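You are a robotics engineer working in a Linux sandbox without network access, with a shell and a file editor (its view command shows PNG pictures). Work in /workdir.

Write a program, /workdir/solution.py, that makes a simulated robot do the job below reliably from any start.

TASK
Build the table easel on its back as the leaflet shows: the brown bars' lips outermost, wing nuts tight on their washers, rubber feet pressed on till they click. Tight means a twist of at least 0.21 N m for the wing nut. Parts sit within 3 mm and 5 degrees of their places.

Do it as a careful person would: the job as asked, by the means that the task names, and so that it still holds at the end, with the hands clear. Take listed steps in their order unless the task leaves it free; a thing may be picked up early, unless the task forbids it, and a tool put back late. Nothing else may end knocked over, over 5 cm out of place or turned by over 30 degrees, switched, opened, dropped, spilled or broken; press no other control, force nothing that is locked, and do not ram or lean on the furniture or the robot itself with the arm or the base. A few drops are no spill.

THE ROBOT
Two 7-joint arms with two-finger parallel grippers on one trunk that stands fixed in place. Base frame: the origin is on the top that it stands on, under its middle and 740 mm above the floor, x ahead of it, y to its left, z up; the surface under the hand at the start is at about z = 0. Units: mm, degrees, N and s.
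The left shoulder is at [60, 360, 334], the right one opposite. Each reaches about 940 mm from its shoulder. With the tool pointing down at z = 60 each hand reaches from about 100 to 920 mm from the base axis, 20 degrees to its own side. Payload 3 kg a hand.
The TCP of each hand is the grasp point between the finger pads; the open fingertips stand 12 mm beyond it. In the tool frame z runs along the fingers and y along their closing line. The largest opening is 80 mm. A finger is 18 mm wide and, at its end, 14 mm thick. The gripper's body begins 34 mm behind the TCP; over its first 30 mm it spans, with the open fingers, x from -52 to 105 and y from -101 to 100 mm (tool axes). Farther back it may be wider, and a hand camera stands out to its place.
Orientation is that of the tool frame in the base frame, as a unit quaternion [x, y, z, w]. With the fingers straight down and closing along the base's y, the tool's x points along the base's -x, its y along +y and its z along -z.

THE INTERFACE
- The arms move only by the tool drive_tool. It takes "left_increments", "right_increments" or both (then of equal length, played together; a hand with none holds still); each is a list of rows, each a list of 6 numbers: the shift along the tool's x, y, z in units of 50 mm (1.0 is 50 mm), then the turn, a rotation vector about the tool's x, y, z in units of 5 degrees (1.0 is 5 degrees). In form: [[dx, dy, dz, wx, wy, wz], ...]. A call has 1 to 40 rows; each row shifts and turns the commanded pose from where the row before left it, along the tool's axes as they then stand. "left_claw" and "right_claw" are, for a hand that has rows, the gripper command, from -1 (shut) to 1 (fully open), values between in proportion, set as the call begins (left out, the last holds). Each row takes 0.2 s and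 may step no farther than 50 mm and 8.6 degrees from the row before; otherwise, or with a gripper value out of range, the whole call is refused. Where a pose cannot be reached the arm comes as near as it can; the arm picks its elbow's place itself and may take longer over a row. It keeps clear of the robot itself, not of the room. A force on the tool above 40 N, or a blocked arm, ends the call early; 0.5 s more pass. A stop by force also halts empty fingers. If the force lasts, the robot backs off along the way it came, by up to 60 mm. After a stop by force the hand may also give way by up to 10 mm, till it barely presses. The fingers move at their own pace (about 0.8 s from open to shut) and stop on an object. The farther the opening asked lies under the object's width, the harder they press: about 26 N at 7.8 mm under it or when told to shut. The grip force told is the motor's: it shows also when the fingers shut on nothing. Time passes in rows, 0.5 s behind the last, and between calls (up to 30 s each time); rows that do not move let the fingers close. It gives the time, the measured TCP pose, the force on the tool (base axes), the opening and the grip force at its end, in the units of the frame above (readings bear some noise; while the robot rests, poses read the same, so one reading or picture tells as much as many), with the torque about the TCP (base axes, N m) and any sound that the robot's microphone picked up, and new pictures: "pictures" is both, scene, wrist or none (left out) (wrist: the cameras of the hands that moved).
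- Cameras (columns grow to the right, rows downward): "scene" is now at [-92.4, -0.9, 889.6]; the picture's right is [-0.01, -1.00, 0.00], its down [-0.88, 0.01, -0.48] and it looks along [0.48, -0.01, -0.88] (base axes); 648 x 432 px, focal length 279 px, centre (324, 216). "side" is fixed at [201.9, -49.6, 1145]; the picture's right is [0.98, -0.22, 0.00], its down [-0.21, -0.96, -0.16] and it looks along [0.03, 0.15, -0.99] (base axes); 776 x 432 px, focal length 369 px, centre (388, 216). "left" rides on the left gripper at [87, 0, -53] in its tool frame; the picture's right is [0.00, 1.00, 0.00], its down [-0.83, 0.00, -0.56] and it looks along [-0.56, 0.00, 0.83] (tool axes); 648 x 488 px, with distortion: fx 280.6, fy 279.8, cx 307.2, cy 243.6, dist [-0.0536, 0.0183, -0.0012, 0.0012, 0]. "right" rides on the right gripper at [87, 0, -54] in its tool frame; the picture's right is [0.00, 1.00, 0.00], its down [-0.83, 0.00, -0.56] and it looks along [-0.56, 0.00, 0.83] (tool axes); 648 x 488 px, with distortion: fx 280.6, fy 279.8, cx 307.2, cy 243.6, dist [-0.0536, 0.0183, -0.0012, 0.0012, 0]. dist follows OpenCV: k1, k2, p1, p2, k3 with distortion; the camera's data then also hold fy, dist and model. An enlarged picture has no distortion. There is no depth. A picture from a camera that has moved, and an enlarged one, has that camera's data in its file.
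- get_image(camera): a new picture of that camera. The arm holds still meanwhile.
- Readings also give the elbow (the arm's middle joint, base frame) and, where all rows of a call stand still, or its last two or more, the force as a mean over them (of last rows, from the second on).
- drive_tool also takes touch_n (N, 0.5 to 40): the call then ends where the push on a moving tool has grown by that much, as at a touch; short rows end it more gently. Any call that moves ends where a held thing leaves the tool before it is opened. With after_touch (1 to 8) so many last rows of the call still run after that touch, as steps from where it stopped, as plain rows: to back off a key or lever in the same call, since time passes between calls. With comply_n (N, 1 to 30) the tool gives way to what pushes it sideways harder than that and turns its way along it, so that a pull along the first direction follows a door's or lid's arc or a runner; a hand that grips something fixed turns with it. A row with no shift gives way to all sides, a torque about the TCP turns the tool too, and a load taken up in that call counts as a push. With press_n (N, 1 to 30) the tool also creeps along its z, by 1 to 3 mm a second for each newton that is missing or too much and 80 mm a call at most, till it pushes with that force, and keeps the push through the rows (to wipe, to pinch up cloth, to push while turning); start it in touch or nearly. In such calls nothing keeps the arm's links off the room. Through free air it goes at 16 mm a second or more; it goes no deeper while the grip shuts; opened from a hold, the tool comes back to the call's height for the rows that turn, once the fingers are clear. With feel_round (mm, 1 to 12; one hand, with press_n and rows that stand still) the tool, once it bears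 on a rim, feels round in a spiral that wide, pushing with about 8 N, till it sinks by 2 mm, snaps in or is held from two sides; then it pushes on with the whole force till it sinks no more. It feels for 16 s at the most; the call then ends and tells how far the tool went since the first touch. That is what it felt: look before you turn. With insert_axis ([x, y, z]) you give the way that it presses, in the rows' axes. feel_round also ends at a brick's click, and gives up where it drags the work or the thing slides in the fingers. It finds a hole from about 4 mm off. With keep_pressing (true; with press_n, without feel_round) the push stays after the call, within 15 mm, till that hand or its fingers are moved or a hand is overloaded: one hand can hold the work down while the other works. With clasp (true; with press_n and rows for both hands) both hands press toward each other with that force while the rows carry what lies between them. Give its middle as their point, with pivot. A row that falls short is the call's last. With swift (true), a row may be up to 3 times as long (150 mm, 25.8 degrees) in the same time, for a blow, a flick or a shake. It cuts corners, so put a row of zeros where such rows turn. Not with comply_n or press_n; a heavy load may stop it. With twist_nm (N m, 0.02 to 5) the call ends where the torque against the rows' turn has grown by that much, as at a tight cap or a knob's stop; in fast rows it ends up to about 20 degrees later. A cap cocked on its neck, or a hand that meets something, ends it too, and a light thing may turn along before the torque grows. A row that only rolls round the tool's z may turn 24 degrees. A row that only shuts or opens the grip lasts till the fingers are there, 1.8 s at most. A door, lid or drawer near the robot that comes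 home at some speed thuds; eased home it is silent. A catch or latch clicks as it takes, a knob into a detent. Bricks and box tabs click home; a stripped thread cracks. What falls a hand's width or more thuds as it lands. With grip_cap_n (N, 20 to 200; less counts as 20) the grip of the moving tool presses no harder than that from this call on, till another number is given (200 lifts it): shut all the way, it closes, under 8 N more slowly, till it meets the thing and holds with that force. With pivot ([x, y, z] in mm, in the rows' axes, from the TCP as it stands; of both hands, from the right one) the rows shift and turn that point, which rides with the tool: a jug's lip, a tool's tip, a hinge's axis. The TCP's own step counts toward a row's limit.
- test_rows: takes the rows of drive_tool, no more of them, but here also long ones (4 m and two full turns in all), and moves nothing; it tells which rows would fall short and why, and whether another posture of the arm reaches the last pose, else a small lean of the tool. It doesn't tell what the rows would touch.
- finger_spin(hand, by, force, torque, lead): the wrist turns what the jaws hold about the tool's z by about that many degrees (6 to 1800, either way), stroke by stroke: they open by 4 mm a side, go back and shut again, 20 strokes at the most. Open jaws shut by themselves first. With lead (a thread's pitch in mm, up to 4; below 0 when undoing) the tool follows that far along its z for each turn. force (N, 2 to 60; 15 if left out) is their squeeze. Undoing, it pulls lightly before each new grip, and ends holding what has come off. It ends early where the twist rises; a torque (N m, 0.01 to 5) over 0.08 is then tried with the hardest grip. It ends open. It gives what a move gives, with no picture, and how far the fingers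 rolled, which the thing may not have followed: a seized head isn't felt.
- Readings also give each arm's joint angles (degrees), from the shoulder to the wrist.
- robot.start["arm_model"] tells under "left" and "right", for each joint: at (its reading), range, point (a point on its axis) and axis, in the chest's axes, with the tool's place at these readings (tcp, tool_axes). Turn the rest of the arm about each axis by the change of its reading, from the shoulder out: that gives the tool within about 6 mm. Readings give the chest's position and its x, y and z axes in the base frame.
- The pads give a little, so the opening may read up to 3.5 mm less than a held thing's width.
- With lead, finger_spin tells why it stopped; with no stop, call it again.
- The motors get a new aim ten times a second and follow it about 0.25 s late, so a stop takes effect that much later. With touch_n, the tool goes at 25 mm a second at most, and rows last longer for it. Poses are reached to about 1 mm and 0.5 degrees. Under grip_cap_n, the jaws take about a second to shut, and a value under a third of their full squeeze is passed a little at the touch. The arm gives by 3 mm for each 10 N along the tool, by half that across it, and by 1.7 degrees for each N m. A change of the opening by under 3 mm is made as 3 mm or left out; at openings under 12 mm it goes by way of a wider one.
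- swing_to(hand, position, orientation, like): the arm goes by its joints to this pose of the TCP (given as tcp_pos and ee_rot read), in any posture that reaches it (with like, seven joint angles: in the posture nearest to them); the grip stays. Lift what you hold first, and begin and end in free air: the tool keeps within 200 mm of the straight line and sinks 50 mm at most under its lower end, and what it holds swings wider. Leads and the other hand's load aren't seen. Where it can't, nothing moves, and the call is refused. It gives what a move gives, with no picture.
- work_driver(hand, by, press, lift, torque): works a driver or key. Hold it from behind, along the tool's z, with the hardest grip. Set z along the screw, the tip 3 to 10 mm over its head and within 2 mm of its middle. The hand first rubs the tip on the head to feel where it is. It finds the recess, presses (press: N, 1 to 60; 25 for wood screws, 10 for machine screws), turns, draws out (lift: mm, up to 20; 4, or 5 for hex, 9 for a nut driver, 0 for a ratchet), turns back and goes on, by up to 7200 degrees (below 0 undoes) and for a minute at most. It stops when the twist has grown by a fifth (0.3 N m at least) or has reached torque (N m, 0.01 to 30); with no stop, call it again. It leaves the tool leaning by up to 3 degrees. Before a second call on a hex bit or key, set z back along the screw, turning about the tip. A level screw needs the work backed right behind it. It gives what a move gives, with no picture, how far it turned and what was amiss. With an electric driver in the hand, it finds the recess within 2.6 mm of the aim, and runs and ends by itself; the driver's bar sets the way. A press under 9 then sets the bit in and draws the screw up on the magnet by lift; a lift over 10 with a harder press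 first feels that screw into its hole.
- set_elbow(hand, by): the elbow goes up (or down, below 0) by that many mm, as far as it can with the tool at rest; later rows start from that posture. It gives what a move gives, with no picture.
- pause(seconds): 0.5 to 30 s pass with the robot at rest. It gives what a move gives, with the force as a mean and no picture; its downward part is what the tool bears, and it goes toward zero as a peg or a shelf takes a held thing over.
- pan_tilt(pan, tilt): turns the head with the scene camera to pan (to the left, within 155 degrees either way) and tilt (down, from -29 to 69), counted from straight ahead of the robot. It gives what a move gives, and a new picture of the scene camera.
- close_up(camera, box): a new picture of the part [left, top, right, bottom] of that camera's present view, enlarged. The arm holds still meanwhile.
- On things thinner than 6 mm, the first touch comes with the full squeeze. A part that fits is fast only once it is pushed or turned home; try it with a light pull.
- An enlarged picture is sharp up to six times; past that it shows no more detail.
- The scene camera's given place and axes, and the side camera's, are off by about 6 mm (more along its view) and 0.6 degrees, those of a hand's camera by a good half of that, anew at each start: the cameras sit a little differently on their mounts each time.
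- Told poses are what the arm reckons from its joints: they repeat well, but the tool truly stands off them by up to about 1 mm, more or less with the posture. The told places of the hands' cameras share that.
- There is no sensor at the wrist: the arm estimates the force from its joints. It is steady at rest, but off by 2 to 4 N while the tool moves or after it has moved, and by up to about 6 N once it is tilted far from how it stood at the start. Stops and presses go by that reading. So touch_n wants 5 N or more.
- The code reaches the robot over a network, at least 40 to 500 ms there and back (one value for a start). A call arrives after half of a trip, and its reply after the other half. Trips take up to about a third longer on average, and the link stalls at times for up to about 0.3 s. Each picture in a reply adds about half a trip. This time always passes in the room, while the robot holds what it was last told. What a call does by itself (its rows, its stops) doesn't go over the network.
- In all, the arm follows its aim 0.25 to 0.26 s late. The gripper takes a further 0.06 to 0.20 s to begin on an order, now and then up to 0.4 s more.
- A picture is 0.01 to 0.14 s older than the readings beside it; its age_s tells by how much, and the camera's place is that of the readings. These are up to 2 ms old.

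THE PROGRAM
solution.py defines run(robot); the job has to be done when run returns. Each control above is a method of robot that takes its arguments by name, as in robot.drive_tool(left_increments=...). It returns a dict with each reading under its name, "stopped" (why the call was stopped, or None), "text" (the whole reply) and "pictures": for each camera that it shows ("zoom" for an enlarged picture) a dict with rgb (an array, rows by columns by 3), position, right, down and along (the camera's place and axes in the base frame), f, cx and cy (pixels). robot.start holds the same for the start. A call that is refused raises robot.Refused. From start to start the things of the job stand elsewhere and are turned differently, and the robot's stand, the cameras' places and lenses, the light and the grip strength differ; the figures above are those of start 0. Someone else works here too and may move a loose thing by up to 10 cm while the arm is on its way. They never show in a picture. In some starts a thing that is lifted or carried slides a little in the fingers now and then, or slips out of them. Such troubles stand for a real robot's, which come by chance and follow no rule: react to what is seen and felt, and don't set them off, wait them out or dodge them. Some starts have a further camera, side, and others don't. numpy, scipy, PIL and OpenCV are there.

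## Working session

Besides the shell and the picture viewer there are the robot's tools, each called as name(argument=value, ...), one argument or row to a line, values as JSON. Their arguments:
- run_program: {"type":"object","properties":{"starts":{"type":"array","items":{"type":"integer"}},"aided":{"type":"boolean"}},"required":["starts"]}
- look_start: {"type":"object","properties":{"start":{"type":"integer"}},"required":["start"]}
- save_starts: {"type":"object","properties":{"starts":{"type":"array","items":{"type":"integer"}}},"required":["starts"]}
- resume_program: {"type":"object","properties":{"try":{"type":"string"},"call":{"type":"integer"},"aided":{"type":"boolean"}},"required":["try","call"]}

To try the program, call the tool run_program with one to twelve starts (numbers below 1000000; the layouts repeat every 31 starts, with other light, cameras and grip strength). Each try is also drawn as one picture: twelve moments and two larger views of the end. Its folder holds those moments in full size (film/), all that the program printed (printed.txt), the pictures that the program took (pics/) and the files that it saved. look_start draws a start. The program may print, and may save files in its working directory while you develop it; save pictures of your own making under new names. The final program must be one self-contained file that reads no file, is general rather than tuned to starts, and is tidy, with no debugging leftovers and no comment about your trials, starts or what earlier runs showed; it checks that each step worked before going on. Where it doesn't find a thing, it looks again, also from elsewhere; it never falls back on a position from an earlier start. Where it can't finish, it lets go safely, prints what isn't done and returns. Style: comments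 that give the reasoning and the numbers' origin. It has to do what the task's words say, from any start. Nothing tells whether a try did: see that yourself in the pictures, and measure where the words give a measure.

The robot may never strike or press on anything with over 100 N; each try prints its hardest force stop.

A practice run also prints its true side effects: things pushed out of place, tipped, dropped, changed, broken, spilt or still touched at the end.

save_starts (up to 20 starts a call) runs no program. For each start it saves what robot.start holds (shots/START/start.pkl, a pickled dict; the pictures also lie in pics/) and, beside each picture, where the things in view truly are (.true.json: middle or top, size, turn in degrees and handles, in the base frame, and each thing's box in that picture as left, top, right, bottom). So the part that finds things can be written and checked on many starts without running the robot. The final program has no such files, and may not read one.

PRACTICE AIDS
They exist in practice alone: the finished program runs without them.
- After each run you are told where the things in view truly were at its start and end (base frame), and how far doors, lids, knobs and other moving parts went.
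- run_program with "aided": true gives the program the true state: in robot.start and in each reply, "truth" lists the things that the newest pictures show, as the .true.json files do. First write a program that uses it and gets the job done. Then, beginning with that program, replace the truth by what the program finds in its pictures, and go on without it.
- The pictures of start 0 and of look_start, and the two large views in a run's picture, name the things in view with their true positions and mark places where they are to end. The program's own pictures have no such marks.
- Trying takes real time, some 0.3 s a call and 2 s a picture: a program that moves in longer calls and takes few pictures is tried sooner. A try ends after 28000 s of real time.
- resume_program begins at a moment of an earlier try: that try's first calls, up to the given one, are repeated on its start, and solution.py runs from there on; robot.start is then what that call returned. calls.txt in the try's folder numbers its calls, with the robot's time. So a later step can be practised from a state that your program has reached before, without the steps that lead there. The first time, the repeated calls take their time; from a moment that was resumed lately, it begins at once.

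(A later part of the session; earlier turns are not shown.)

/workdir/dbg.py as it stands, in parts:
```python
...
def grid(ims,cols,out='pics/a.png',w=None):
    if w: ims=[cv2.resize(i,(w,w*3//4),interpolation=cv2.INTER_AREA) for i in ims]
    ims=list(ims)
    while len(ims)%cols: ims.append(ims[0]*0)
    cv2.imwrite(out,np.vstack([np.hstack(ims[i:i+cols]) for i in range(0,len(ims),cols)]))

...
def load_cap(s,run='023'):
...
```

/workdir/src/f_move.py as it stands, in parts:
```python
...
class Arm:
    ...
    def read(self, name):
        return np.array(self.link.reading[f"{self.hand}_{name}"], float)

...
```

```bash
cd /workdir; cat src/e_space.py src/f_move.py
```

```text
# ---------------------------------------------------------------- free space

MAP_CORNER, MAP_SIZE = np.array([-150, -1100]), np.array([1000, 2000])     # the table, in cells of 1 mm
Plan = namedtuple("Plan", "hand poses q cost")      # q is the posture at the first pose


def skin(x0, x1, y0, y1, z0, z1, step):
    """Points all over a box."""
    ticks = [np.linspace(a, b, int(np.ceil((b - a) / step)) + 1) for a, b in ((x0, x1), (y0, y1), (z0, z1))]
    points = np.stack(np.meshgrid(*ticks), -1).reshape(-1, 3)
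    return points[((points == (x0, y0, z0)) | (points == (x1, y1, z1))).any(1)]


@lru_cache(None)
def hand_points(opening):
    """Points on the fingers, the hand's body, the box behind it and the camera, in the tool frame."""
    points = [skin(-20, 20, -102, 102, -90, -33, 11), skin(-53, -20, -26, 26, -80, -44, 12),
              skin(66, 91, -23, 23, -80, -48, 12), skin(91, 105, -23, 23, -85, -66, 12)]
    for side in (1, -1):
        inner = opening / 2
        finger = [skin(-9, 9, inner, inner + 14, -6, 12, 4.7), skin(-10, 10, inner + 8, inner + 20, -21, -13, 8),
                  skin(-11, 11, inner + 10, inner + 27, -33, -22, 8)]
        points += [part * (1, side, 1) for part in finger]
    return np.vstack(points)


def parked(hand):
    """Where an idle hand waits: high, and out on its own side."""
    side = 1 if hand == "left" else -1
    return down((330, 620 * side, 400), 180 + 40 * side, 20)


@lru_cache(None)
def parked_posture(hand):
    q = solve_arm(hand, parked(hand))
    return q[awkwardness(q).argmin()]


class Space:
    """The room as the arms must respect it: a map of heights for what is low, faces for what is tall.

    Under a map of heights a hand that is clear somewhere is clear all the way up from there, so
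    hands come and go straight up and down.
    """

    def __init__(self, heights=None, tall=()):
        self.heights = np.zeros(MAP_SIZE, np.uint8) if heights is None else heights
        self.tall = list(tall)

    def plus(self, solids, margin=1):
        heights = self.heights.copy()
        for corners in solids:
            cells = corners[:, :2] - MAP_CORNER
            low = np.clip(cells.min(0) - margin - 2, 0, MAP_SIZE - 1).astype(int)
            high = np.clip(cells.max(0) + margin + 3, low + 1, MAP_SIZE).astype(int)
            patch = np.zeros(high - low, np.uint8)
            hull = cv2.convexHull(((cells - low)[:, ::-1] * 8).round().astype(np.int32))
            cv2.fillConvexPoly(patch, hull, int(np.clip(np.ceil(corners[:, 2].max()), 0, 255)), shift=3)
            window = heights[low[0]:high[0], low[1]:high[1]]
            np.maximum(window, cv2.dilate(patch, disc(margin)), out=window)
        return Space(heights, self.tall)

    def height(self, points):
        cells = np.clip((points[..., :2] - MAP_CORNER + 0.5).astype(int), 0, MAP_SIZE - 1)
        return self.heights[cells[..., 0], cells[..., 1]]

    def off_tall(self, points):
        """How far, at least, each point is from all tall things."""
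        apart = np.full(points.shape[:-1], 1e3)
        for faces in self.tall:
            apart = np.minimum(apart, (points @ faces[:, :3].T + faces[:, 3]).max(-1))
        return apart

    def headroom(self, poses, points, margin=10):
        """For each pose, how high these points of it stand over what is under them; -1000 by a tall thing."""
        poses = np.reshape(poses, (-1, 4, 4))
        placed = points @ poses[:, :3, :3].transpose(0, 2, 1) + poses[:, None, :3, 3]
        room = (placed[..., 2] - self.height(placed)).min(1)
        return np.where(self.off_tall(placed).min(1) > margin, room, -1e3)

    def admits(self, hand, q, beside=None):
        """Which postures keep the arm off itself, the other arm (in the posture beside) and the room.

        The gaps are those from which on the robot's own guard lets an arm pass.
        """
        q = np.atleast_2d(q)
        balls, radii = arm_balls(link_frames(hand, q)), BALL_AT[:, 3]
        other = arm_balls(link_frames(OTHER[hand], parked_posture(OTHER[hand]) if beside is None else beside))
        root, moving, outer, links = BALL_LINK < 2, BALL_LINK > 1, BALL_LINK > 3, (BALL_LINK > 1) & (BALL_LINK < 7)
        return (((q >= RANGE[:, 0]) & (q <= RANGE[:, 1])).all(1)
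                & (gap(balls[:, outer], radii[outer], balls[:, root], radii[root]) > 15)
                & (gap(balls[:, moving], radii[moving], FIXED[:, :3], FIXED[:, 3]) > 12)
                & (gap(balls[:, moving], radii[moving], other, radii) > 38)
                & ((self.off_tall(balls[:, links]) - radii[links]).min(1) > 10)
                & ((balls[:, links, 2] - radii[links] - self.height(balls[:, links])).min(1) > 15))

    def postures(self, hand, T, beside=None):
        """The admitted postures that reach T, plainest first; only the plainest few."""
        q = solve_arm(hand, T)
        cost = awkwardness(q)
        q = q[cost.argsort()][:(cost < 9).sum()]
        for batch in (q[:6], q[6:30:2], q[30::4]):
            if len(batch) and len(found := batch[self.admits(hand, batch, beside)]):
                return found
        return q[:0]

    def strain(self, hand, T, beside=None):
        q = self.postures(hand, T, beside)
        return awkwardness(q[0]) if len(q) else np.inf

    def plan(self, hand, poses, key=-1, beside=None):
        """A plan for rows through these poses, with the posture chosen at poses[key]; or None."""
        key %= len(poses)
        q = self.postures(hand, poses[key], beside)
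        for start in q[np.unique([0, len(q) // 2, len(q) - 1])] if len(q) else ():
            path = np.vstack([glide(hand, start, poses[:key][::-1])[::-1], glide(hand, start, poses[key + 1:])])
            if self.admits(hand, path, beside).all():
                return Plan(hand, list(poses), path[0], awkwardness(path).max())
        return None


# ---------------------------------------------------------------- moving and looking

CAMERA_AT = np.array([87, 0, -53.5])        # a hand's camera in its tool frame, near enough for aiming
CRUISE = 15                                 # headroom for a hand and its load on the way


class Slipped(Trouble):
    """The hand has lost what it held."""


def facing(point, yaw, tilt, angle, distance):
    """The tool pose whose camera has point at that distance, angle degrees off the fingers' line."""
    T = down((0, 0, 0), yaw, tilt)
    ray = turn("y", -angle)[:3, 2]
    return shift(*(point - carry(T, CAMERA_AT + distance * ray))) @ T


class Link:
    """The robot, with its newest readings."""

    def __init__(self, robot):
        self.robot, self.reading = robot, robot.start
        self.arms = {hand: Arm(self, hand) for hand in HANDS}

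    def call(self, control, **arguments):
        self.reading = getattr(self.robot, control)(**arguments)
        return self.reading


class Arm:
    """One arm. Rows go on from the pose last commanded, so that pose is kept here as aim."""

    def __init__(self, link, hand):
        self.link, self.hand = link, hand
        self.aim = self.pose
        self.load = None            # points of what the hand carries, in the tool frame
        self.anchored = False       # whether it holds the easel for the other hand
        self.fix = np.eye(4)        # how the camera truly sits, from where it is told to
        self.calibrated = False
        self.mat = None
        self.lens = View(link.reading["pictures"][hand])
        self.mount = inv(self.pose) @ self.lens.told

    @property
    def other(self):
        return self.link.arms[OTHER[self.hand]]

    def read(self, name):
        return np.array(self.link.reading[f"{self.hand}_{name}"], float)

    @property
    def pose(self):
        T = shift(*self.read("tcp_pos"))
        T[:3, :3] = Rotation.from_quat(self.read("ee_rot")).as_matrix()
        return T

    @property
    def q(self):
        return SIGN[self.hand] * self.read("joint angles") + ZERO

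    @property
    def opening(self):
        return float(self.read("opening"))

    def go(self, *poses, step=35, angle=8, opening=None, rest=0, **options):
        """Rows through these poses, then rest rows that stand still. Gives why they ended early, if they did."""
        aims = [self.aim]
        for T in poses:
            aims += between(aims[-1], T, step, angle)
        aims += aims[-1:] * rest
        if opening is not None:
            options[f"{self.hand}_claw"] = opening / 40 - 1
        for first in range(0, len(aims) - 1, 40):
            part = aims[first:first + 41]
            options[f"{self.hand}_increments"] = [
                (untwist(inv(A) @ B) / (50, 50, 50, 5, 5, 5)).tolist() for A, B in zip(part, part[1:])]
            reply = self.link.call("drive_tool", **options)
            self.aim = part[-1]
            if self.judge(reply, part[-1][:3, 3] - part[0][:3, 3]):
                return reply["stopped"]
        return None

    def judge(self, reply, way=None):
        """Keep aim true after a call, and raise Trouble if it ended in a way that wasn't asked for."""
        why, short = reply["stopped"] or "", "out of reach" in reply["text"]
        if "on the row's line" in why and norm(way) > 0.1:
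            way = way / norm(way)
            self.aim = shift(*way * (way @ (self.pose - self.aim)[:3, 3])) @ self.aim
        elif why or short:
            self.aim = self.pose
        if self.load is not None and ("left the tool" in why or self.opening < 1):
            self.load = None
            raise Slipped("a part slipped out of the fingers")
        if short or "blocked" in why or "passed its limit" in why:
            raise Trouble(f"the {self.hand} arm fell short or met something")
        return bool(why)

    def resync(self):
        """In free air the tool keeps within 0.8 mm and 0.4 degrees of its aim; any more is an error of aim."""
        miss = untwist(inv(self.aim) @ self.pose)
        if norm(miss[:3]) > 1.2 or norm(miss[3:]) > 0.6:
            self.aim = self.pose

    def grip(self, opening):
        self.go(rest=1, opening=opening)

    def rise(self, by, **options):
        self.go(raised(self.aim, by), **options)

    def sink(self, T, force=6, step=4):
        """Go to T gently; tells whether a touch ended the move."""
        return self.go(T, step=step, touch_n=force) is not None

    def swing(self, T, q):
        try:
            reply = self.link.call(
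                "swing_to", hand=self.hand, position=T[:3, 3].tolist(),
                orientation=Rotation.from_matrix(T[:3, :3]).as_quat().tolist(), like=((q - ZERO) * SIGN[self.hand]).tolist())
        except self.link.robot.Refused:
            return False
        self.aim = T
        self.judge(reply)
        return True

    def clear(self, space, path, headroom, margin=10):
        """Whether the arm, its hand and its load are clear in all these postures."""
        if not space.admits(self.hand, path, self.other.q).all():
            return False
        poses, points = link_frames(self.hand, path)[:, 7], hand_points(10 * int(np.ceil(self.opening / 10)))
        if self.load is not None:
            points = np.vstack([points, self.load])
            if headroom > 0:
                robot = np.vstack([FIXED, np.c_[arm_balls(link_frames(self.other.hand, self.other.q))[0], BALL_AT[:, 3]]])
                placed = np.array([carry(T, self.load) for T in poses])
                if gap(placed, np.zeros(len(self.load)), robot[:, :3], robot[:, 3]).min() < 3:
                    return False
        return space.headroom(poses, points, margin).min() > headroom

    def can_follow(self, space, q, plan):
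        path = glide(self.hand, q, plan.poses[1:])
        return space.admits(self.hand, path, self.other.q).all() and awkwardness(path).max() < plan.cost + 1

    def by_rows(self, space, plan):
        """Poses for a low way up, across and down to the plan's first pose, if rows can get there."""
        start, goal = self.aim, plan.poses[0]
        arc = link_frames(self.hand, np.linspace(self.q, plan.q, 9)[1:-1])[:, 7]
        line = arc.copy()
        line[:, :3, 3] = np.linspace(start[:3, 3], goal[:3, 3], 9)[1:-1]
        ways = ([[]] if norm(untwist(inv(start) @ goal)[3:]) < 150 else []) + [line, arc]
        for level, way in itertools.product((0, 110, 160, 240, 330, 400), ways):
            across = [at_least(T, level) for T in (*way, goal)]
            up = glide(self.hand, self.q, [at_least(start, level)])
            over = glide(self.hand, up[-1], across)
            if self.clear(space, over, CRUISE) and self.clear(space, up, -99, 0):
                last = glide(self.hand, over[-1], [goal])
                if self.clear(space, last, -99) and self.can_follow(space, last[-1], plan):
                    poses = [at_least(start, level)] + across + [goal]
                    return [B for A, B in zip([start] + poses, poses) if abs(A - B).max() > 1e-6]
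        return None

    def by_swing(self, space, plan):
        """Swing at the lowest level that leaves room for a swing's sag; tells whether it got there."""
        goal = plan.poses[0]
        for level in (150, 220, 330, 400):
            up = glide(self.hand, self.q, [at_least(self.aim, level)])
            last = glide(self.hand, plan.q, [at_least(goal, level)])
            if not (self.clear(space, up, -99, 0) and self.clear(space, last, -99)):
                continue
            over = np.linspace(up[-1], last[-1], 24)
            # Above the leaflets the robot may find its own way round itself.
            if self.clear(space, over, 45, 20) or level == 400:
                if self.aim[2, 3] < level:
                    self.go(at_least(self.aim, level))
                if self.swing(at_least(goal, level), last[-1]):
                    if goal[2, 3] < level:
                        self.go(goal)
                    return True
        return False

    def travel(self, space, plan):
        """Bring the tool to the plan's first pose, in a posture from which the rest of it can follow."""
        if not self.other.anchored:
            self.other.make_way(space, plan)
        for _ in range(2):
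            poses = self.by_rows(space, plan)
            if poses is not None:
                self.go(*poses)
                return self.resync()
            if self.by_swing(space, plan):
                return None
            if not self.other.anchored:
                self.other.park(space)
            self.park(space)
        raise Trouble(f"the {self.hand} arm found no way")

    def park(self, space):
        if norm((self.aim - parked(self.hand))[:3, 3]) < 5:
            return
        plan = Plan(self.hand, [parked(self.hand)], parked_posture(self.hand), 0.5)
        poses = self.by_rows(space, plan)
        if poses is not None:
            self.go(*poses)
        elif not self.by_swing(space, plan):
            self.go(at_least(self.aim, min(400, self.aim[2, 3] + 100)))
            if not self.swing(plan.poses[0], plan.q):
                raise Trouble(f"the {self.hand} arm could not draw back")

    def make_way(self, space, plan):
        """Park, unless this arm is well away from the other's plan."""
        theirs = np.vstack([np.linspace(self.other.q, plan.q, 6), glide(plan.hand, plan.q, plan.poses[1:])])
        radii = BALL_AT[:, 3]
        if gap(arm_balls(link_frames(plan.hand, theirs)), radii, arm_balls(link_frames(self.hand, self.q)), radii).min() < 170:
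            self.park(space)

    def look(self, point=None, radius=None):
        """A picture of the ball of that radius round point, enlarged up to six times; or the whole view."""
        width, height = self.lens.size
        half, centre = width / 2, self.lens.size / 2
        if point is not None:
            x, y, z = carry(inv(self.pose @ self.mount @ self.fix), point)
            z = max(z, 20)
            slope = np.array([x, y]) / z
            # A ball looks larger off the lens's axis, and the lens draws it in by 5 % at 45 degrees.
            half = np.clip(self.lens.f[0] * radius / z * np.hypot(1, norm(slope)) * 4 / 3, width / 12, half)
            centre = self.lens.centre + self.lens.f * slope * (1 - 0.04 * min(slope @ slope, 1.5))
        half = half * np.array([1, height / width])
        centre = np.clip(centre, half, self.lens.size - half)
        box = [int(v) for v in np.r_[centre - half, centre + half].round()]
        picture = self.link.robot.close_up(camera=self.hand, box=box)["pictures"]["zoom"]
        return View(picture, self.fix, self.mat, self.pose, self.opening)
```

```bash
cd /workdir; cat dbg.py; cat ex/cap.py; cat build.py; cat lay.py
```

```text
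import pickle,glob,json,os,time
exec(''.join(open(f).read() for f in sorted(glob.glob('src/*.py'))))
np.set_printoptions(precision=2,suppress=True,linewidth=200)
def overlay(view,items,k=1,reach=1.0):
    im=cv2.resize(view.rgb.astype(np.uint8)[...,::-1].copy(),None,fx=k,fy=k,interpolation=cv2.INTER_CUBIC)
    for shape,T in items:
        P,found,n,sc,w=find_edges(view,shape,T,reach)
        for p,f,ww in zip(view.project(carry(T,P)),found,w):
            cv2.circle(im,tuple(((p+.5)*k*8-4).astype(int)),8,(0,0,255) if ww>.3 else (255,0,255),-1,cv2.LINE_AA,3)
    return im
def grid(ims,cols,out='pics/a.png',w=None):
    if w: ims=[cv2.resize(i,(w,w*3//4),interpolation=cv2.INTER_AREA) for i in ims]
    ims=list(ims)
    while len(ims)%cols: ims.append(ims[0]*0)
    cv2.imwrite(out,np.vstack([np.hstack(ims[i:i+cols]) for i in range(0,len(ims),cols)]))

def mkview(z,fix=np.eye(4),mat=None):
    return View(z['pic'],fix,mat,z['tool'],z['opening'])
def bundle(items,poses,fixes,free_fix=(),gives=None,reaches=(4,2,1,.8),report=True):
    """items: (view, hand, shape, pose key); poses/fixes dicts updated in place"""
    keys=sorted(poses); 
    for reach in reaches:
        data=[]
        for v,h,sh,k in items:
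            v.T=v.told@fixes[h]; data.append(find_edges(v,sh,poses[k],reach))
        def unpack(x):
            P={k:poses[k]@twist(x[6*i:6*i+6]*((gives or {}).get(k,ON_TABLE)>0)) for i,k in enumerate(keys)}
            F=dict(fixes); 
            for i,h in enumerate(free_fix): F[h]=fixes[h]@twist(x[6*(len(keys)+i):][:6])
            return P,F
        def res(x,raw=False):
            P,F=unpack(x); out=[]
            for (v,h,sh,k),(p,f,n,sc,w) in zip(items,data):
                v.T=v.told@F[h]; e=((v.project(carry(P[k],p))-f)*n).sum(1)*sc
                out.append(e if raw else e*np.sqrt(w))
            return out if raw else np.r_[np.concatenate(out),x*1e-3]
        x=least_squares(res,np.zeros(6*(len(keys)+len(free_fix))),loss='cauchy',f_scale=reach/4).x
        E=res(x,True); P,F=unpack(x); poses.update(P); fixes.update(F)
    if report:
        G={}
        for (v,h,sh,k),(p,f,n,sc,w),e in zip(items,data,E):
            idx=[np.argmin(norm(sh.point-q)) for q in p]
            for i,ww,ee in zip(idx,w,e):
                if ww>.4:
                    key=(k,int(sh.solid[i]),tuple(np.round(sh.face_a[i]).astype(int).tolist()),tuple(np.round(sh.face_b[i]).astype(int).tolist())) if sh.solid[i]>=0 else (k,-1,round(sh.point[i][0]/20),tuple(np.round(sh.face_b[i]).astype(int).tolist()))
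                    G.setdefault(key,[]).append(ee)
        for k in sorted(G,key=str):
            if len(G[k])>=report: print(k,len(G[k]),'model-too-big %.2f sd %.2f'%(np.median(G[k]),np.std(G[k])))
    return E

def load_view(d,fix=None):
    v=View.__new__(View); v.__dict__.update(d); v.rgb=v.rgb.astype(np.float32)
    if fix is not None: v.T=v.told@fix
    return v
def load_cap(s,run='023'):
    c=pickle.load(open(f'runs/{run}_start{s}/cap.pkl','rb'))
    for k in ('survey','cal','pads'): c[k]=[load_view(d) for d in c.get(k,[])]
    T=[]
    for t in c['truth']:
        if not any(o['name']==t['name'] and norm(np.subtract(o['centre'],t['centre']))<3 for o in T): T.append(t)
    c['truth']=T
    return c

import pickle,time
def run(robot):
    link=Link(robot); space=Space(); A=link.arms; out=dict(survey=[],cal=[],truth=list(robot.start['truth']))
    f=open('log.txt','w')
    def keep(arm,tag,point=None,radius=None):
        r0=robot.close_up
        v=arm.look(point,radius); v.rgb=v.rgb.astype(np.uint8); d=dict(v.__dict__); d['hand']=arm.hand; d['q']=arm.q; out.setdefault(tag,[]).append(d)
        return v
    try:
        for arm in A.values(): arm.go(at_least(arm.aim,400),opening=80)
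        for h,ys in (('left',(560,330,100)),('right',(-800,-590,-360,-130))):
            for y in ys:
                t=time.process_time()
                A[h].travel(space,space.plan(h,[down((400,y,400),180,20)])); print(h,y,link.reading['t'],time.process_time()-t,file=f)
                keep(A[h],'survey'); out['truth']+=robot.get_image(camera=h)['truth']
        F=[t for t in out['truth'] if 'frame' in t['name']][0]; P=np.r_[F['centre'][:2],14]
        space=Space(tall=[np.array([[-1,0,0,720.]])]+[ConvexHull(carry(flat(*t['centre'][:2],0,t['yaw']+90)@shift(-96.5),SHAPES['leaflet'].solids[0])).equations for t in out['truth'] if 'leaflet' in t['name']])
        for h in ('right','left'):
            base=heading(SHOULDER[h]-P); A[h].grip(30)
            for dy,tilt,angle,dist in ((0,20,25,330),(0,0,30,200),(70,0,25,230),(140,0,30,260),(-50,0,25,230),(0,0,12,300)):
                T=facing(P,base+dy*(1 if h=='x' else 1),tilt,angle,dist); plan=space.plan(h,[T])
                if plan is None or space.headroom(T,hand_points(30))<30: print(h,dy,'no plan',file=f); continue
                t=time.process_time(); A[h].travel(space,plan); print(h,dy,link.reading['t'],time.process_time()-t,A[h].q.round(),file=f)
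                keep(A[h],'cal',P,130)
                if dy in (0,140) and tilt==0: keep(A[h],'pads',carry(A[h].pose,(9,0,0)),27)
    except Exception:
        import traceback; print(traceback.format_exc(),file=f)
    pickle.dump(out,open('cap.pkl','wb')); print('\n'*3000)
import sys,glob
parts=[f for f in sorted(glob.glob('src/*.py'))]
extra=[a for a in sys.argv[1:] if not a.startswith('-')]
out='lib.py' if '-l' in sys.argv else 'solution.py'
open(out,'w').write(''.join(open(f).read() for f in parts+extra))
import pickle,json,glob,numpy as np,cv2
def truth(i):
    out=[]
    for f in glob.glob(f'shots/{i}/pics/*.true.json'):
        for t in json.load(open(f))['things']:
            if 'yaw' not in t: print('NOYAW',i,t); continue
            if not any(o['name']==t['name'] and o['centre']==t['centre'] for o in out): out.append(t)
    return out
if __name__=='__main__':
    ims=[]
    for i in range(31):
        s=pickle.load(open(f'shots/{i}/start.pkl','rb'))
        T=truth(i)
        print(i,list(s['pictures']),'head' if 'head pan, tilt' in s else '',np.round(s['left_tcp_pos']),np.round(s['right_tcp_pos']))
        print('    ',' | '.join(f"{t['name'].split()[-1]} {t['centre'][0]:.0f},{t['centre'][1]:.0f},{t['centre'][2]:.0f} y{t['yaw']:.0f}"+(f" t{t['tilt']}" if t['tilt'] and 'leg' not in t['name'] else '') for t in sorted(T,key=lambda t:t['name'])))
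        im=np.full((330,480,3),255,np.uint8)
        P=lambda x,y:(int(240-y*0.27),int(270-x*0.33*0.82))
        for t in T:
            sx,sy,sz=t['size']
            if t['name']=='easel leg': sx,sy=266,18
            a=np.radians(t['yaw']);c=np.array(t['centre'][:2])
            R=np.array([[np.cos(a),-np.sin(a)],[np.sin(a),np.cos(a)]])
            pts=np.array([P(*(c+R@np.array([u*sx/2,v*sy/2]))) for u,v in((1,1),(1,-1),(-1,-1),(-1,1))])
            col={'frame':(0,0,255),'leg':(0,150,200),'mast':(0,150,0),'nut':(0,200,200),'foot':(0,0,0),'board':(255,0,0),'leaflet':(150,150,150)}.get(t['name'].split()[-1],(30,60,120))
            cv2.polylines(im,[pts],True,col,1)
            cv2.line(im,P(*c),P(*(c+R@np.array([sx/2,0]))),col,1)
        for y in(360,-360): cv2.circle(im,P(60,y),22,(100,100,100),1)
        cv2.circle(im,P(0,0),12,(0,0,0),1)
        cv2.putText(im,str(i),(10,30),0,1,(255,0,0),2)
        ims.append(im[50:310])
        cv2.putText(ims[-1],str(i),(10,30),0,1,(255,0,0),2)
    ims.append(ims[0]*0)
    cv2.imwrite('pics/lay.png',np.vstack([np.hstack(ims[i:i+4]) for i in range(0,32,4)]))
```

```bash
cd /workdir; cat > t.py <<'E'
exec(open('dbg.py').read())
import sys
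c=load_cap(int(sys.argv[1]))
print([ (v.size, v.f, v.mat.round(2)) for v in c['survey']][:2])
grid([v.rgb.astype(np.uint8)[...,::-1] for v in c['survey']],3,w=600)
for t in c['truth']: print(t['name'],np.round(t['centre']),t['size'],t['yaw'],t.get('tilt'))
E
python t.py 0; for s in 8 10; do tail -8 runs/023_start$s/log.txt; done
```

```text
[(array([648, 488]), array([269.8, 269.8]), array([-0.23, -0.07,  4.68], dtype=float32)), (array([648, 488]), array([269.8, 269.8]), array([-0.23, -0.08,  4.63], dtype=float32))]
easel back frame [207. 146.  25.] [199.0, 180.0, 50.0] -34.0 0
easel leg [370. 345.   6.] [12.0, 18.0, 266.0] -11.0 90
easel leg [354. 415.   6.] [12.0, 18.0, 266.0] 3.0 90
easel mast [413. 478.   6.] [280.0, 20.0, 12.0] -170.0 0
canvas ledge [ 419. -198.   16.] [184.0, 24.0, 32.0] -93.0 0
top clamp bar [ 482. -211.   12.] [108.0, 24.0, 24.0] -108.0 0
wing nut [ 512. -343.    9.] [33.0, 14.0, 18.0] -103.0 0
wing nut [ 450. -319.    9.] [33.0, 14.0, 18.0] -179.0 0
wing nut [ 207. -368.    9.] [33.0, 14.0, 18.0] 138.0 0
rubber foot [ 102. -181.   10.] [18.0, 18.0, 20.0] 97.0 0
rubber foot [187. -60.  10.] [18.0, 18.0, 20.0] 169.0 0
easel leaflet [582.  74. 133.] [420.0, 193.0, 265.0] -91.0 0
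fittings board [ 290. -220.    9.] [200.0, 140.0, 17.0] -90.0 0
wing nut [379. -18.   9.] [33.0, 14.0, 18.0] -94.0 0
watercolour brush [386. 690.  15.] [9.0, 9.0, 159.0] 0.0 90
black paint pan [303. 609.   6.] [19.0, 30.0, 11.0] -92.0 0
brush rest [385. 675.   9.] [90.0, 28.0, 17.0] -90.0 0
blue paint pan [306. 676.   6.] [19.0, 30.0, 11.0] -90.0 0
easel washer [ 242. -142.   18.] [18.0, 18.0, 2.0] 90.0 0
easel washer [ 242. -194.   18.] [18.0, 18.0, 2.0] 90.0 0
easel washer [ 242. -246.   18.] [18.0, 18.0, 2.0] 90.0 0
easel washer [ 242. -298.   18.] [18.0, 18.0, 2.0] 90.0 0
    ~~~~~~~^^^^^^
  File "solution.py", line 742, in go
    if self.judge(reply, part[-1][:3, 3] - part[0][:3, 3]):
       ~~~~~~~~~~^^^^^^^^^^^^^^^^^^^^^^^^^^^^^^^^^^^^^^^^^
  File "solution.py", line 758, in judge
    raise Trouble(f"the {self.hand} arm fell short or met something")
<run_path>.Trouble: the left arm fell short or met something

    ~~~~~~~^^^^^^
  File "solution.py", line 742, in go
    if self.judge(reply, part[-1][:3, 3] - part[0][:3, 3]):
       ~~~~~~~~~~^^^^^^^^^^^^^^^^^^^^^^^^^^^^^^^^^^^^^^^^^
  File "solution.py", line 758, in judge
    raise Trouble(f"the {self.hand} arm fell short or met something")
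<run_path>.Trouble: the left arm fell short or met something
```

View /workdir/pics/a.png

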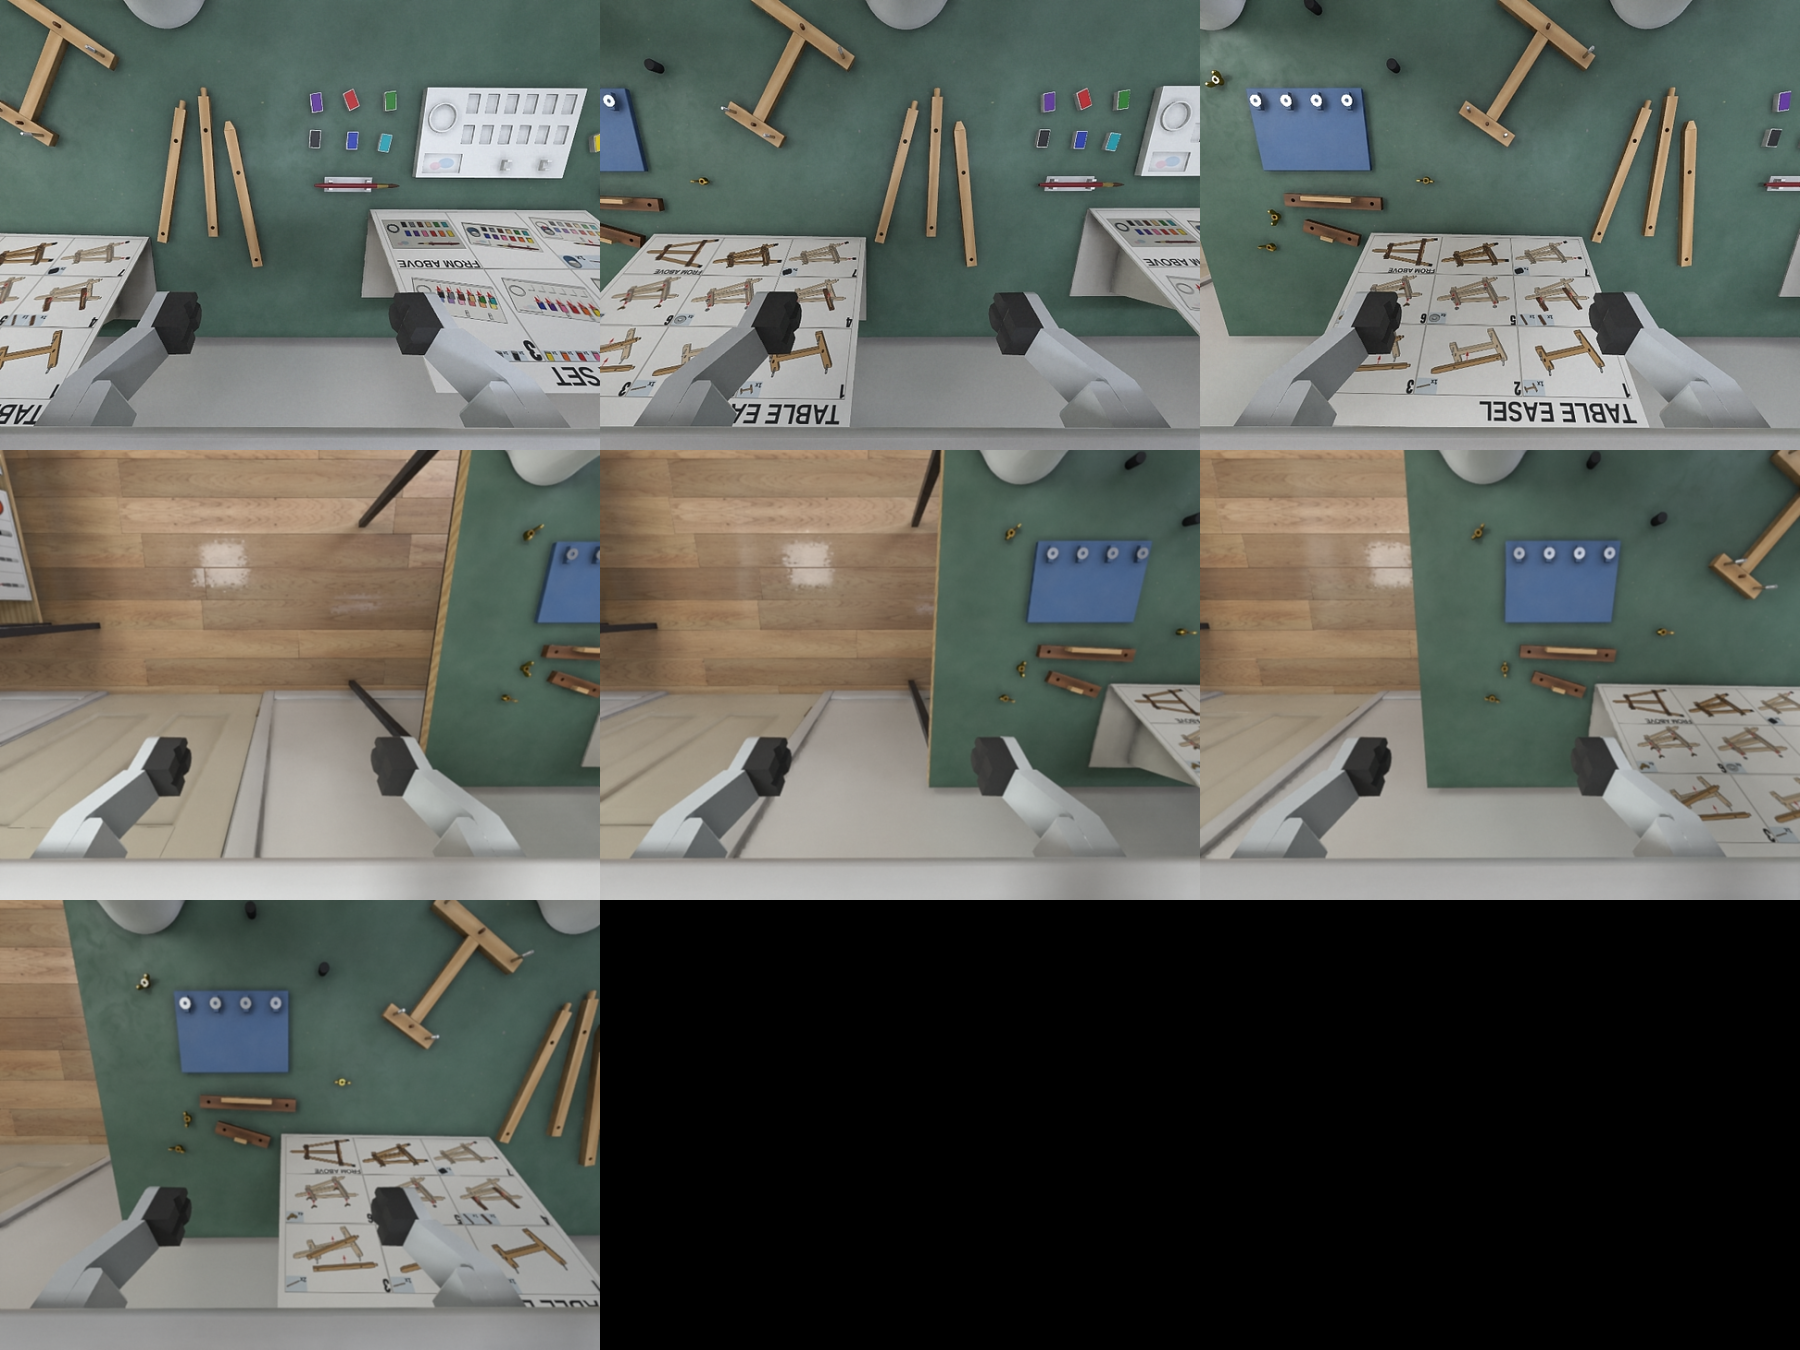

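```bash
cd /workdir; for s in 4 8 10; do echo == $s; grep -v '^ \|^$' runs/023_start$s/log.txt | tail -9; tail -4 runs/023_start$s/calls.txt | cut -c1-900; done; ls runs/023_start8
```

```text
== 4
right 70 no plan
right 140 39.6 0.07844375999999997 [ -39.  -54.   59. -172.   55.  121. -138.]
right -50 no plan
right 0 44.5 0.06547347999999986 [ -39.  -74.   53. -168.   51.   99.    4.]
left 0 no plan
left 0 56.2 0.06366258800000013 [-50.  42. -25. -90.  21. 128.  33.]
left 70 59.4 0.00656181900000008 [-43.  44. -37. -86.  30. 121. -42.]
Traceback (most recent call last):
<run_path>.Trouble: the left arm fell short or met something
38 56.7 s close_up
39 59.4 s drive_tool
40 59.6 s close_up
41 61.6 s drive_tool
== 8
right 0 29.4 0.010286173999999981 [  34.   18.   37. -133.  -19.  146.   58.]
right 70 32.7 0.006972872000000074 [  20.   17.   51. -131.  -21.  140.  -11.]
right 140 37.2 0.05824487999999994 [  20.   23.   51. -122.  -25.  134.  -80.]
right -50 43.0 0.012794360000000005 [  47.   12.   26. -132.   -8.  142.  102.]
right 0 no plan
left 0 53.7 0.02214184600000002 [ -17.  -32.  -35. -153.  -15.  105.   60.]
left 0 no plan
Traceback (most recent call last):
<run_path>.Trouble: the left arm fell short or met something
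38 53.7 s drive_tool
39 53.8 s close_up
40 57.8 s swing_to
41 59.3 s drive_tool
== 10
right 0 35.3 0.009385424000000087 [  35.   19.   35. -131.  -19.  145.   58.]
right 70 39.0 0.007415361000000065 [  21.   19.   49. -128.  -22.  139.  -10.]
right 140 43.8 0.05474909300000008 [  21.   24.   50. -119.  -26.  133.  -80.]
right -50 50.2 0.013107230999999997 [  48.   13.   24. -129.   -8.  141.  102.]
right 0 52.6 0.007150691000000098 [  42.   10.   30. -120.   -6.  128.   49.]
left 0 65.0 0.021261272000000053 [ -30.  -27.  -20. -153.   -8.  107.   53.]
left 0 no plan
Traceback (most recent call last):
<run_path>.Trouble: the left arm fell short or met something
41 65.0 s drive_tool
42 65.2 s close_up
43 69.3 s swing_to
44 70.9 s drive_tool
calls.txt
cap.pkl
film
film.png
log.txt
pics
printed.txt
solution.py
```

```bash
cd /workdir; ls runs | head -50; ls runs/014_start0/pics 2>/dev/null | head -40
```

```text
003_start0
004_start0
005_start11
005_start15
005_start25
005_start5
006_start0
007_start0
008_start0
009_start0
010_start0
011_start0
012_start0
013_start0
014_start0
015_start0
016_start0
017_start0
018_start0
019_start0
020_start0
021_start0
022_start0
022_start31
023_start0
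023_start1
023_start10
023_start11
023_start2
023_start3
023_start4
023_start5
023_start6
023_start7
023_start8
023_start9
249_zoom.json
249_zoom.png
252_zoom.json
252_zoom.png
262_zoom.json
262_zoom.png
268_zoom.json
268_zoom.png
270_zoom.json
270_zoom.png
272_zoom.json
272_zoom.png
274_zoom.json
274_zoom.png
```

```bash
cd /workdir; cat > t.py <<'E'
exec(open('dbg.py').read())
ims=[]
for s in (0,2,3,5,6,7):
    c=load_cap(s)
    for v in c['pads'][:1]: ims.append(v.rgb.astype(np.uint8)[...,::-1]); print(v.size,v.f,v.opening)
ims=[cv2.resize(np.uint8(255*(i/255.)**0.6),(648,488)) for i in ims]
grid(ims,3,w=600)
print(load_cap(0)['truth'][0])
E
python t.py; cat ex/sk.py
```

```text
[648 488] [702.1 702.1] 29.8
[648 488] [705.7 705.7] 30.0
[648 488] [699. 699.] 30.1
[648 488] [698.4 698.4] 29.8
[648 488] [702.5 702.5] 29.6
[648 488] [706.3 706.3] 30.0
{'name': 'easel back frame', 'centre': [207.0, 146.0, 25.0], 'size': [199.0, 180.0, 50.0], 'yaw': -34.0, 'tilt': 0, 'foot_top_z': [0.0, 50.0]}
def leg_place(side):
    a,b=(STUDS[0],STUDS[2]) if side>0 else (STUDS[1],STUDS[3])
    return flat(*(a+b)/2,14,heading(b-a))
PLACES={'mast':flat(0,0,14),'leg+':leg_place(1),'leg-':leg_place(-1),'ledge':flat(-87.5,0,26,90),'bar':flat(87.5,0,26,-90)}
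def settle(x,h,T,tol=.25):
    for i in range(4):
        e=T[:3,3]-x.pose(h)[:3,3]; e[2]=0
        if norm(e)<tol: break
        x.go(h,shift(*(.6*e))@x.aim[h])
def solids(shape,T): return [carry(T,s) for s in shape.solids]
def stick(x,h,kind,T0,place,F,G,built,flip=False,shapes=None):
    sh=SHAPES[kind]
    yaw=heading((T0@G)[:,0])
    x.swing(h,x.eye(carry(T0,(0,0,6)),yaw,260,15)); x.grip(h,40)
    v=x.view(h,carry(T0,sh.middle),sh.radius*1.2,FIX[h],kind)
    best=(None,0)
    for T1 in [T0@turn('z',a) for a in (0,-2.5,2.5)]+([T0@turn('z',180)] if flip else []):
        T,s=fit(v,sh,T1,reaches=(8,5,3,1.5,.8))
        if s>best[1]: best=(T,s)
    T,s=best; x.log('part',T[:3,3],heading(T[:,0]),s)
    if T[:3,0]@T0[:3,0]<0: G=turn('z',180)@G
    x.go(h,raised(T@G,50)); x.go(h,T@G,step=12); x.grip(h,0)
    held=inv(x.pose(h))@T
    x.up(h,90,step=20)
    tool=F@place@inv(held); top=(DOWEL_TOP if kind=='mast' else STUD_TOP)-place[2,3]
    x.swing(h,raised(tool,75))
    x.go(h,raised(tool,top+25))
    v=x.view(h,carry(x.pose(h),(30,0,0)),300,FIX[h],kind+' hover',mat=v.mat)
    T,s=fit(v,sh,x.pose(h)@held,give=np.array([10,3,1,1,1,2.]),reaches=(3,1.5,.8,.5),axes=(x.pose(h)@held)[:3,:3])
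    x.log('in hand',untwist(inv(x.pose(h)@held)@T),s); held=inv(x.pose(h))@T
    F2,s=fit(v,SHAPES['frame'],F,give=np.array([10,10,1,0,0,3.]),reaches=(3,1.5,.8),hiders=solids(sh,T)+built)
    x.log('frame',untwist(inv(F)@F2),s)
    x.pics[-1]['items']=[(kind,T),('frame',F2)]
    tool=F2@place@inv(held)
    x.go(h,raised(tool,top+2.5),step=10); settle(x,h,tool)
    x.go(h,raised(x.aim[h],-top-2.5-4),step=3,touch_n=6)
    x.log('left to go',x.pose(h)[2,3]-tool[2,3])
    x.aim[h]=x.pose(h)
    x.grip(h,x.last[h+'_opening']+14); x.up(h,80)
    v=x.view(h,carry(F,place[:3,3]),300,FIX[h],kind+' done',mat=v.mat)
    built+=solids(sh,F@place)
    return F2@shift(z=-F2[2,3])
def above(P,yaw,height):
    T=down((0,0,0),yaw); return shift(*(np.array(P)+(0,0,height)))@T@shift(-75,0,53.5)
def small(x,h,kind,T0,yaw,G,stud,syaw,off=(0,0)):
    sh=SHAPES[kind]
    x.swing(h,above(T0[:3,3],yaw,130)); x.grip(h,32 if kind=='washer' else 46)
    v=x.view(h,T0[:3,3],25,FIX[h],kind+' above',mat=MAT[h])
    T,s=fit(v,sh,T0,give=np.array([10,10,0,0,0,0 if kind=='washer' else 10.]),reaches=(3,2,1,.6)); x.log('part',T[:3,3],heading(T[:,0]),s); x.pics[-1]['items']=[(kind,T)]
    if kind=='washer': T=flat(*T[:3,3],yaw)
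    x.go(h,raised(T@G,25)); x.view(h,T0[:3,3],35,FIX[h],kind+' near',mat=MAT[h]); x.pics[-1]['items']=[(kind,T)]
    x.go(h,T@G,step=8); x.grip(h,0); held=inv(x.pose(h))@T; held[1,3]=0
    x.up(h,70,step=20)
    x.swing(h,above(stud,syaw,110))
    v=x.view(h,stud,20,FIX[h],'stud above',mat=MAT[h])
    S,s=fit(v,SHAPES['stud'],shift(*stud[:2]),give=np.array([10,10,0,0,0,0.]),reaches=(3,2,1,.6)); x.log('stud',S[:3,3],s); x.pics[-1]['items']=[('stud',S)]
    tool=shift(*S[:2,3],50)@turn('z',syaw-heading(G[:,0]))@inv(held)
    x.go(h,raised(tool,20))
    v=x.view(h,carry(x.pose(h),(0,0,18)),32,FIX[h],kind+' hover',mat=MAT[h])
    P=x.pose(h)@held
    T,s=fit(v,sh,P,give=np.array([3,3,1,5,5,0 if kind=='washer' else 5.]),reaches=(2,1,.6),axes=x.pose(h)[:3,:3]); x.log('in hand',held[:3,3],untwist(inv(P)@T),(inv(x.pose(h))@T)[:3,3],s)
    S2,s=fit(v,SHAPES['stud'],S,give=np.array([10,10,0,0,0,0.]),reaches=(2,1,.6),hiders=solids(sh,T)); x.log('stud side',S2[:3,3],s); x.pics[-1]['items']=[('stud',S2),(kind,T)]
    tool=shift(*off)@tool
    x.go(h,raised(tool,2.5),step=8)
    x.go(h,raised(tool,-13),step=2,touch_n=5); x.log('depth',tool[2,3]-x.pose(h)[2,3])
    x.aim[h]=x.pose(h)
    x.view(h,carry(x.pose(h),(0,0,8)),32,FIX[h],kind+' on',mat=MAT[h])
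    return tool
MAT={'right':np.array([-.3,-.08,4.6]),'left':np.array([-.3,-.08,4.6])}
```

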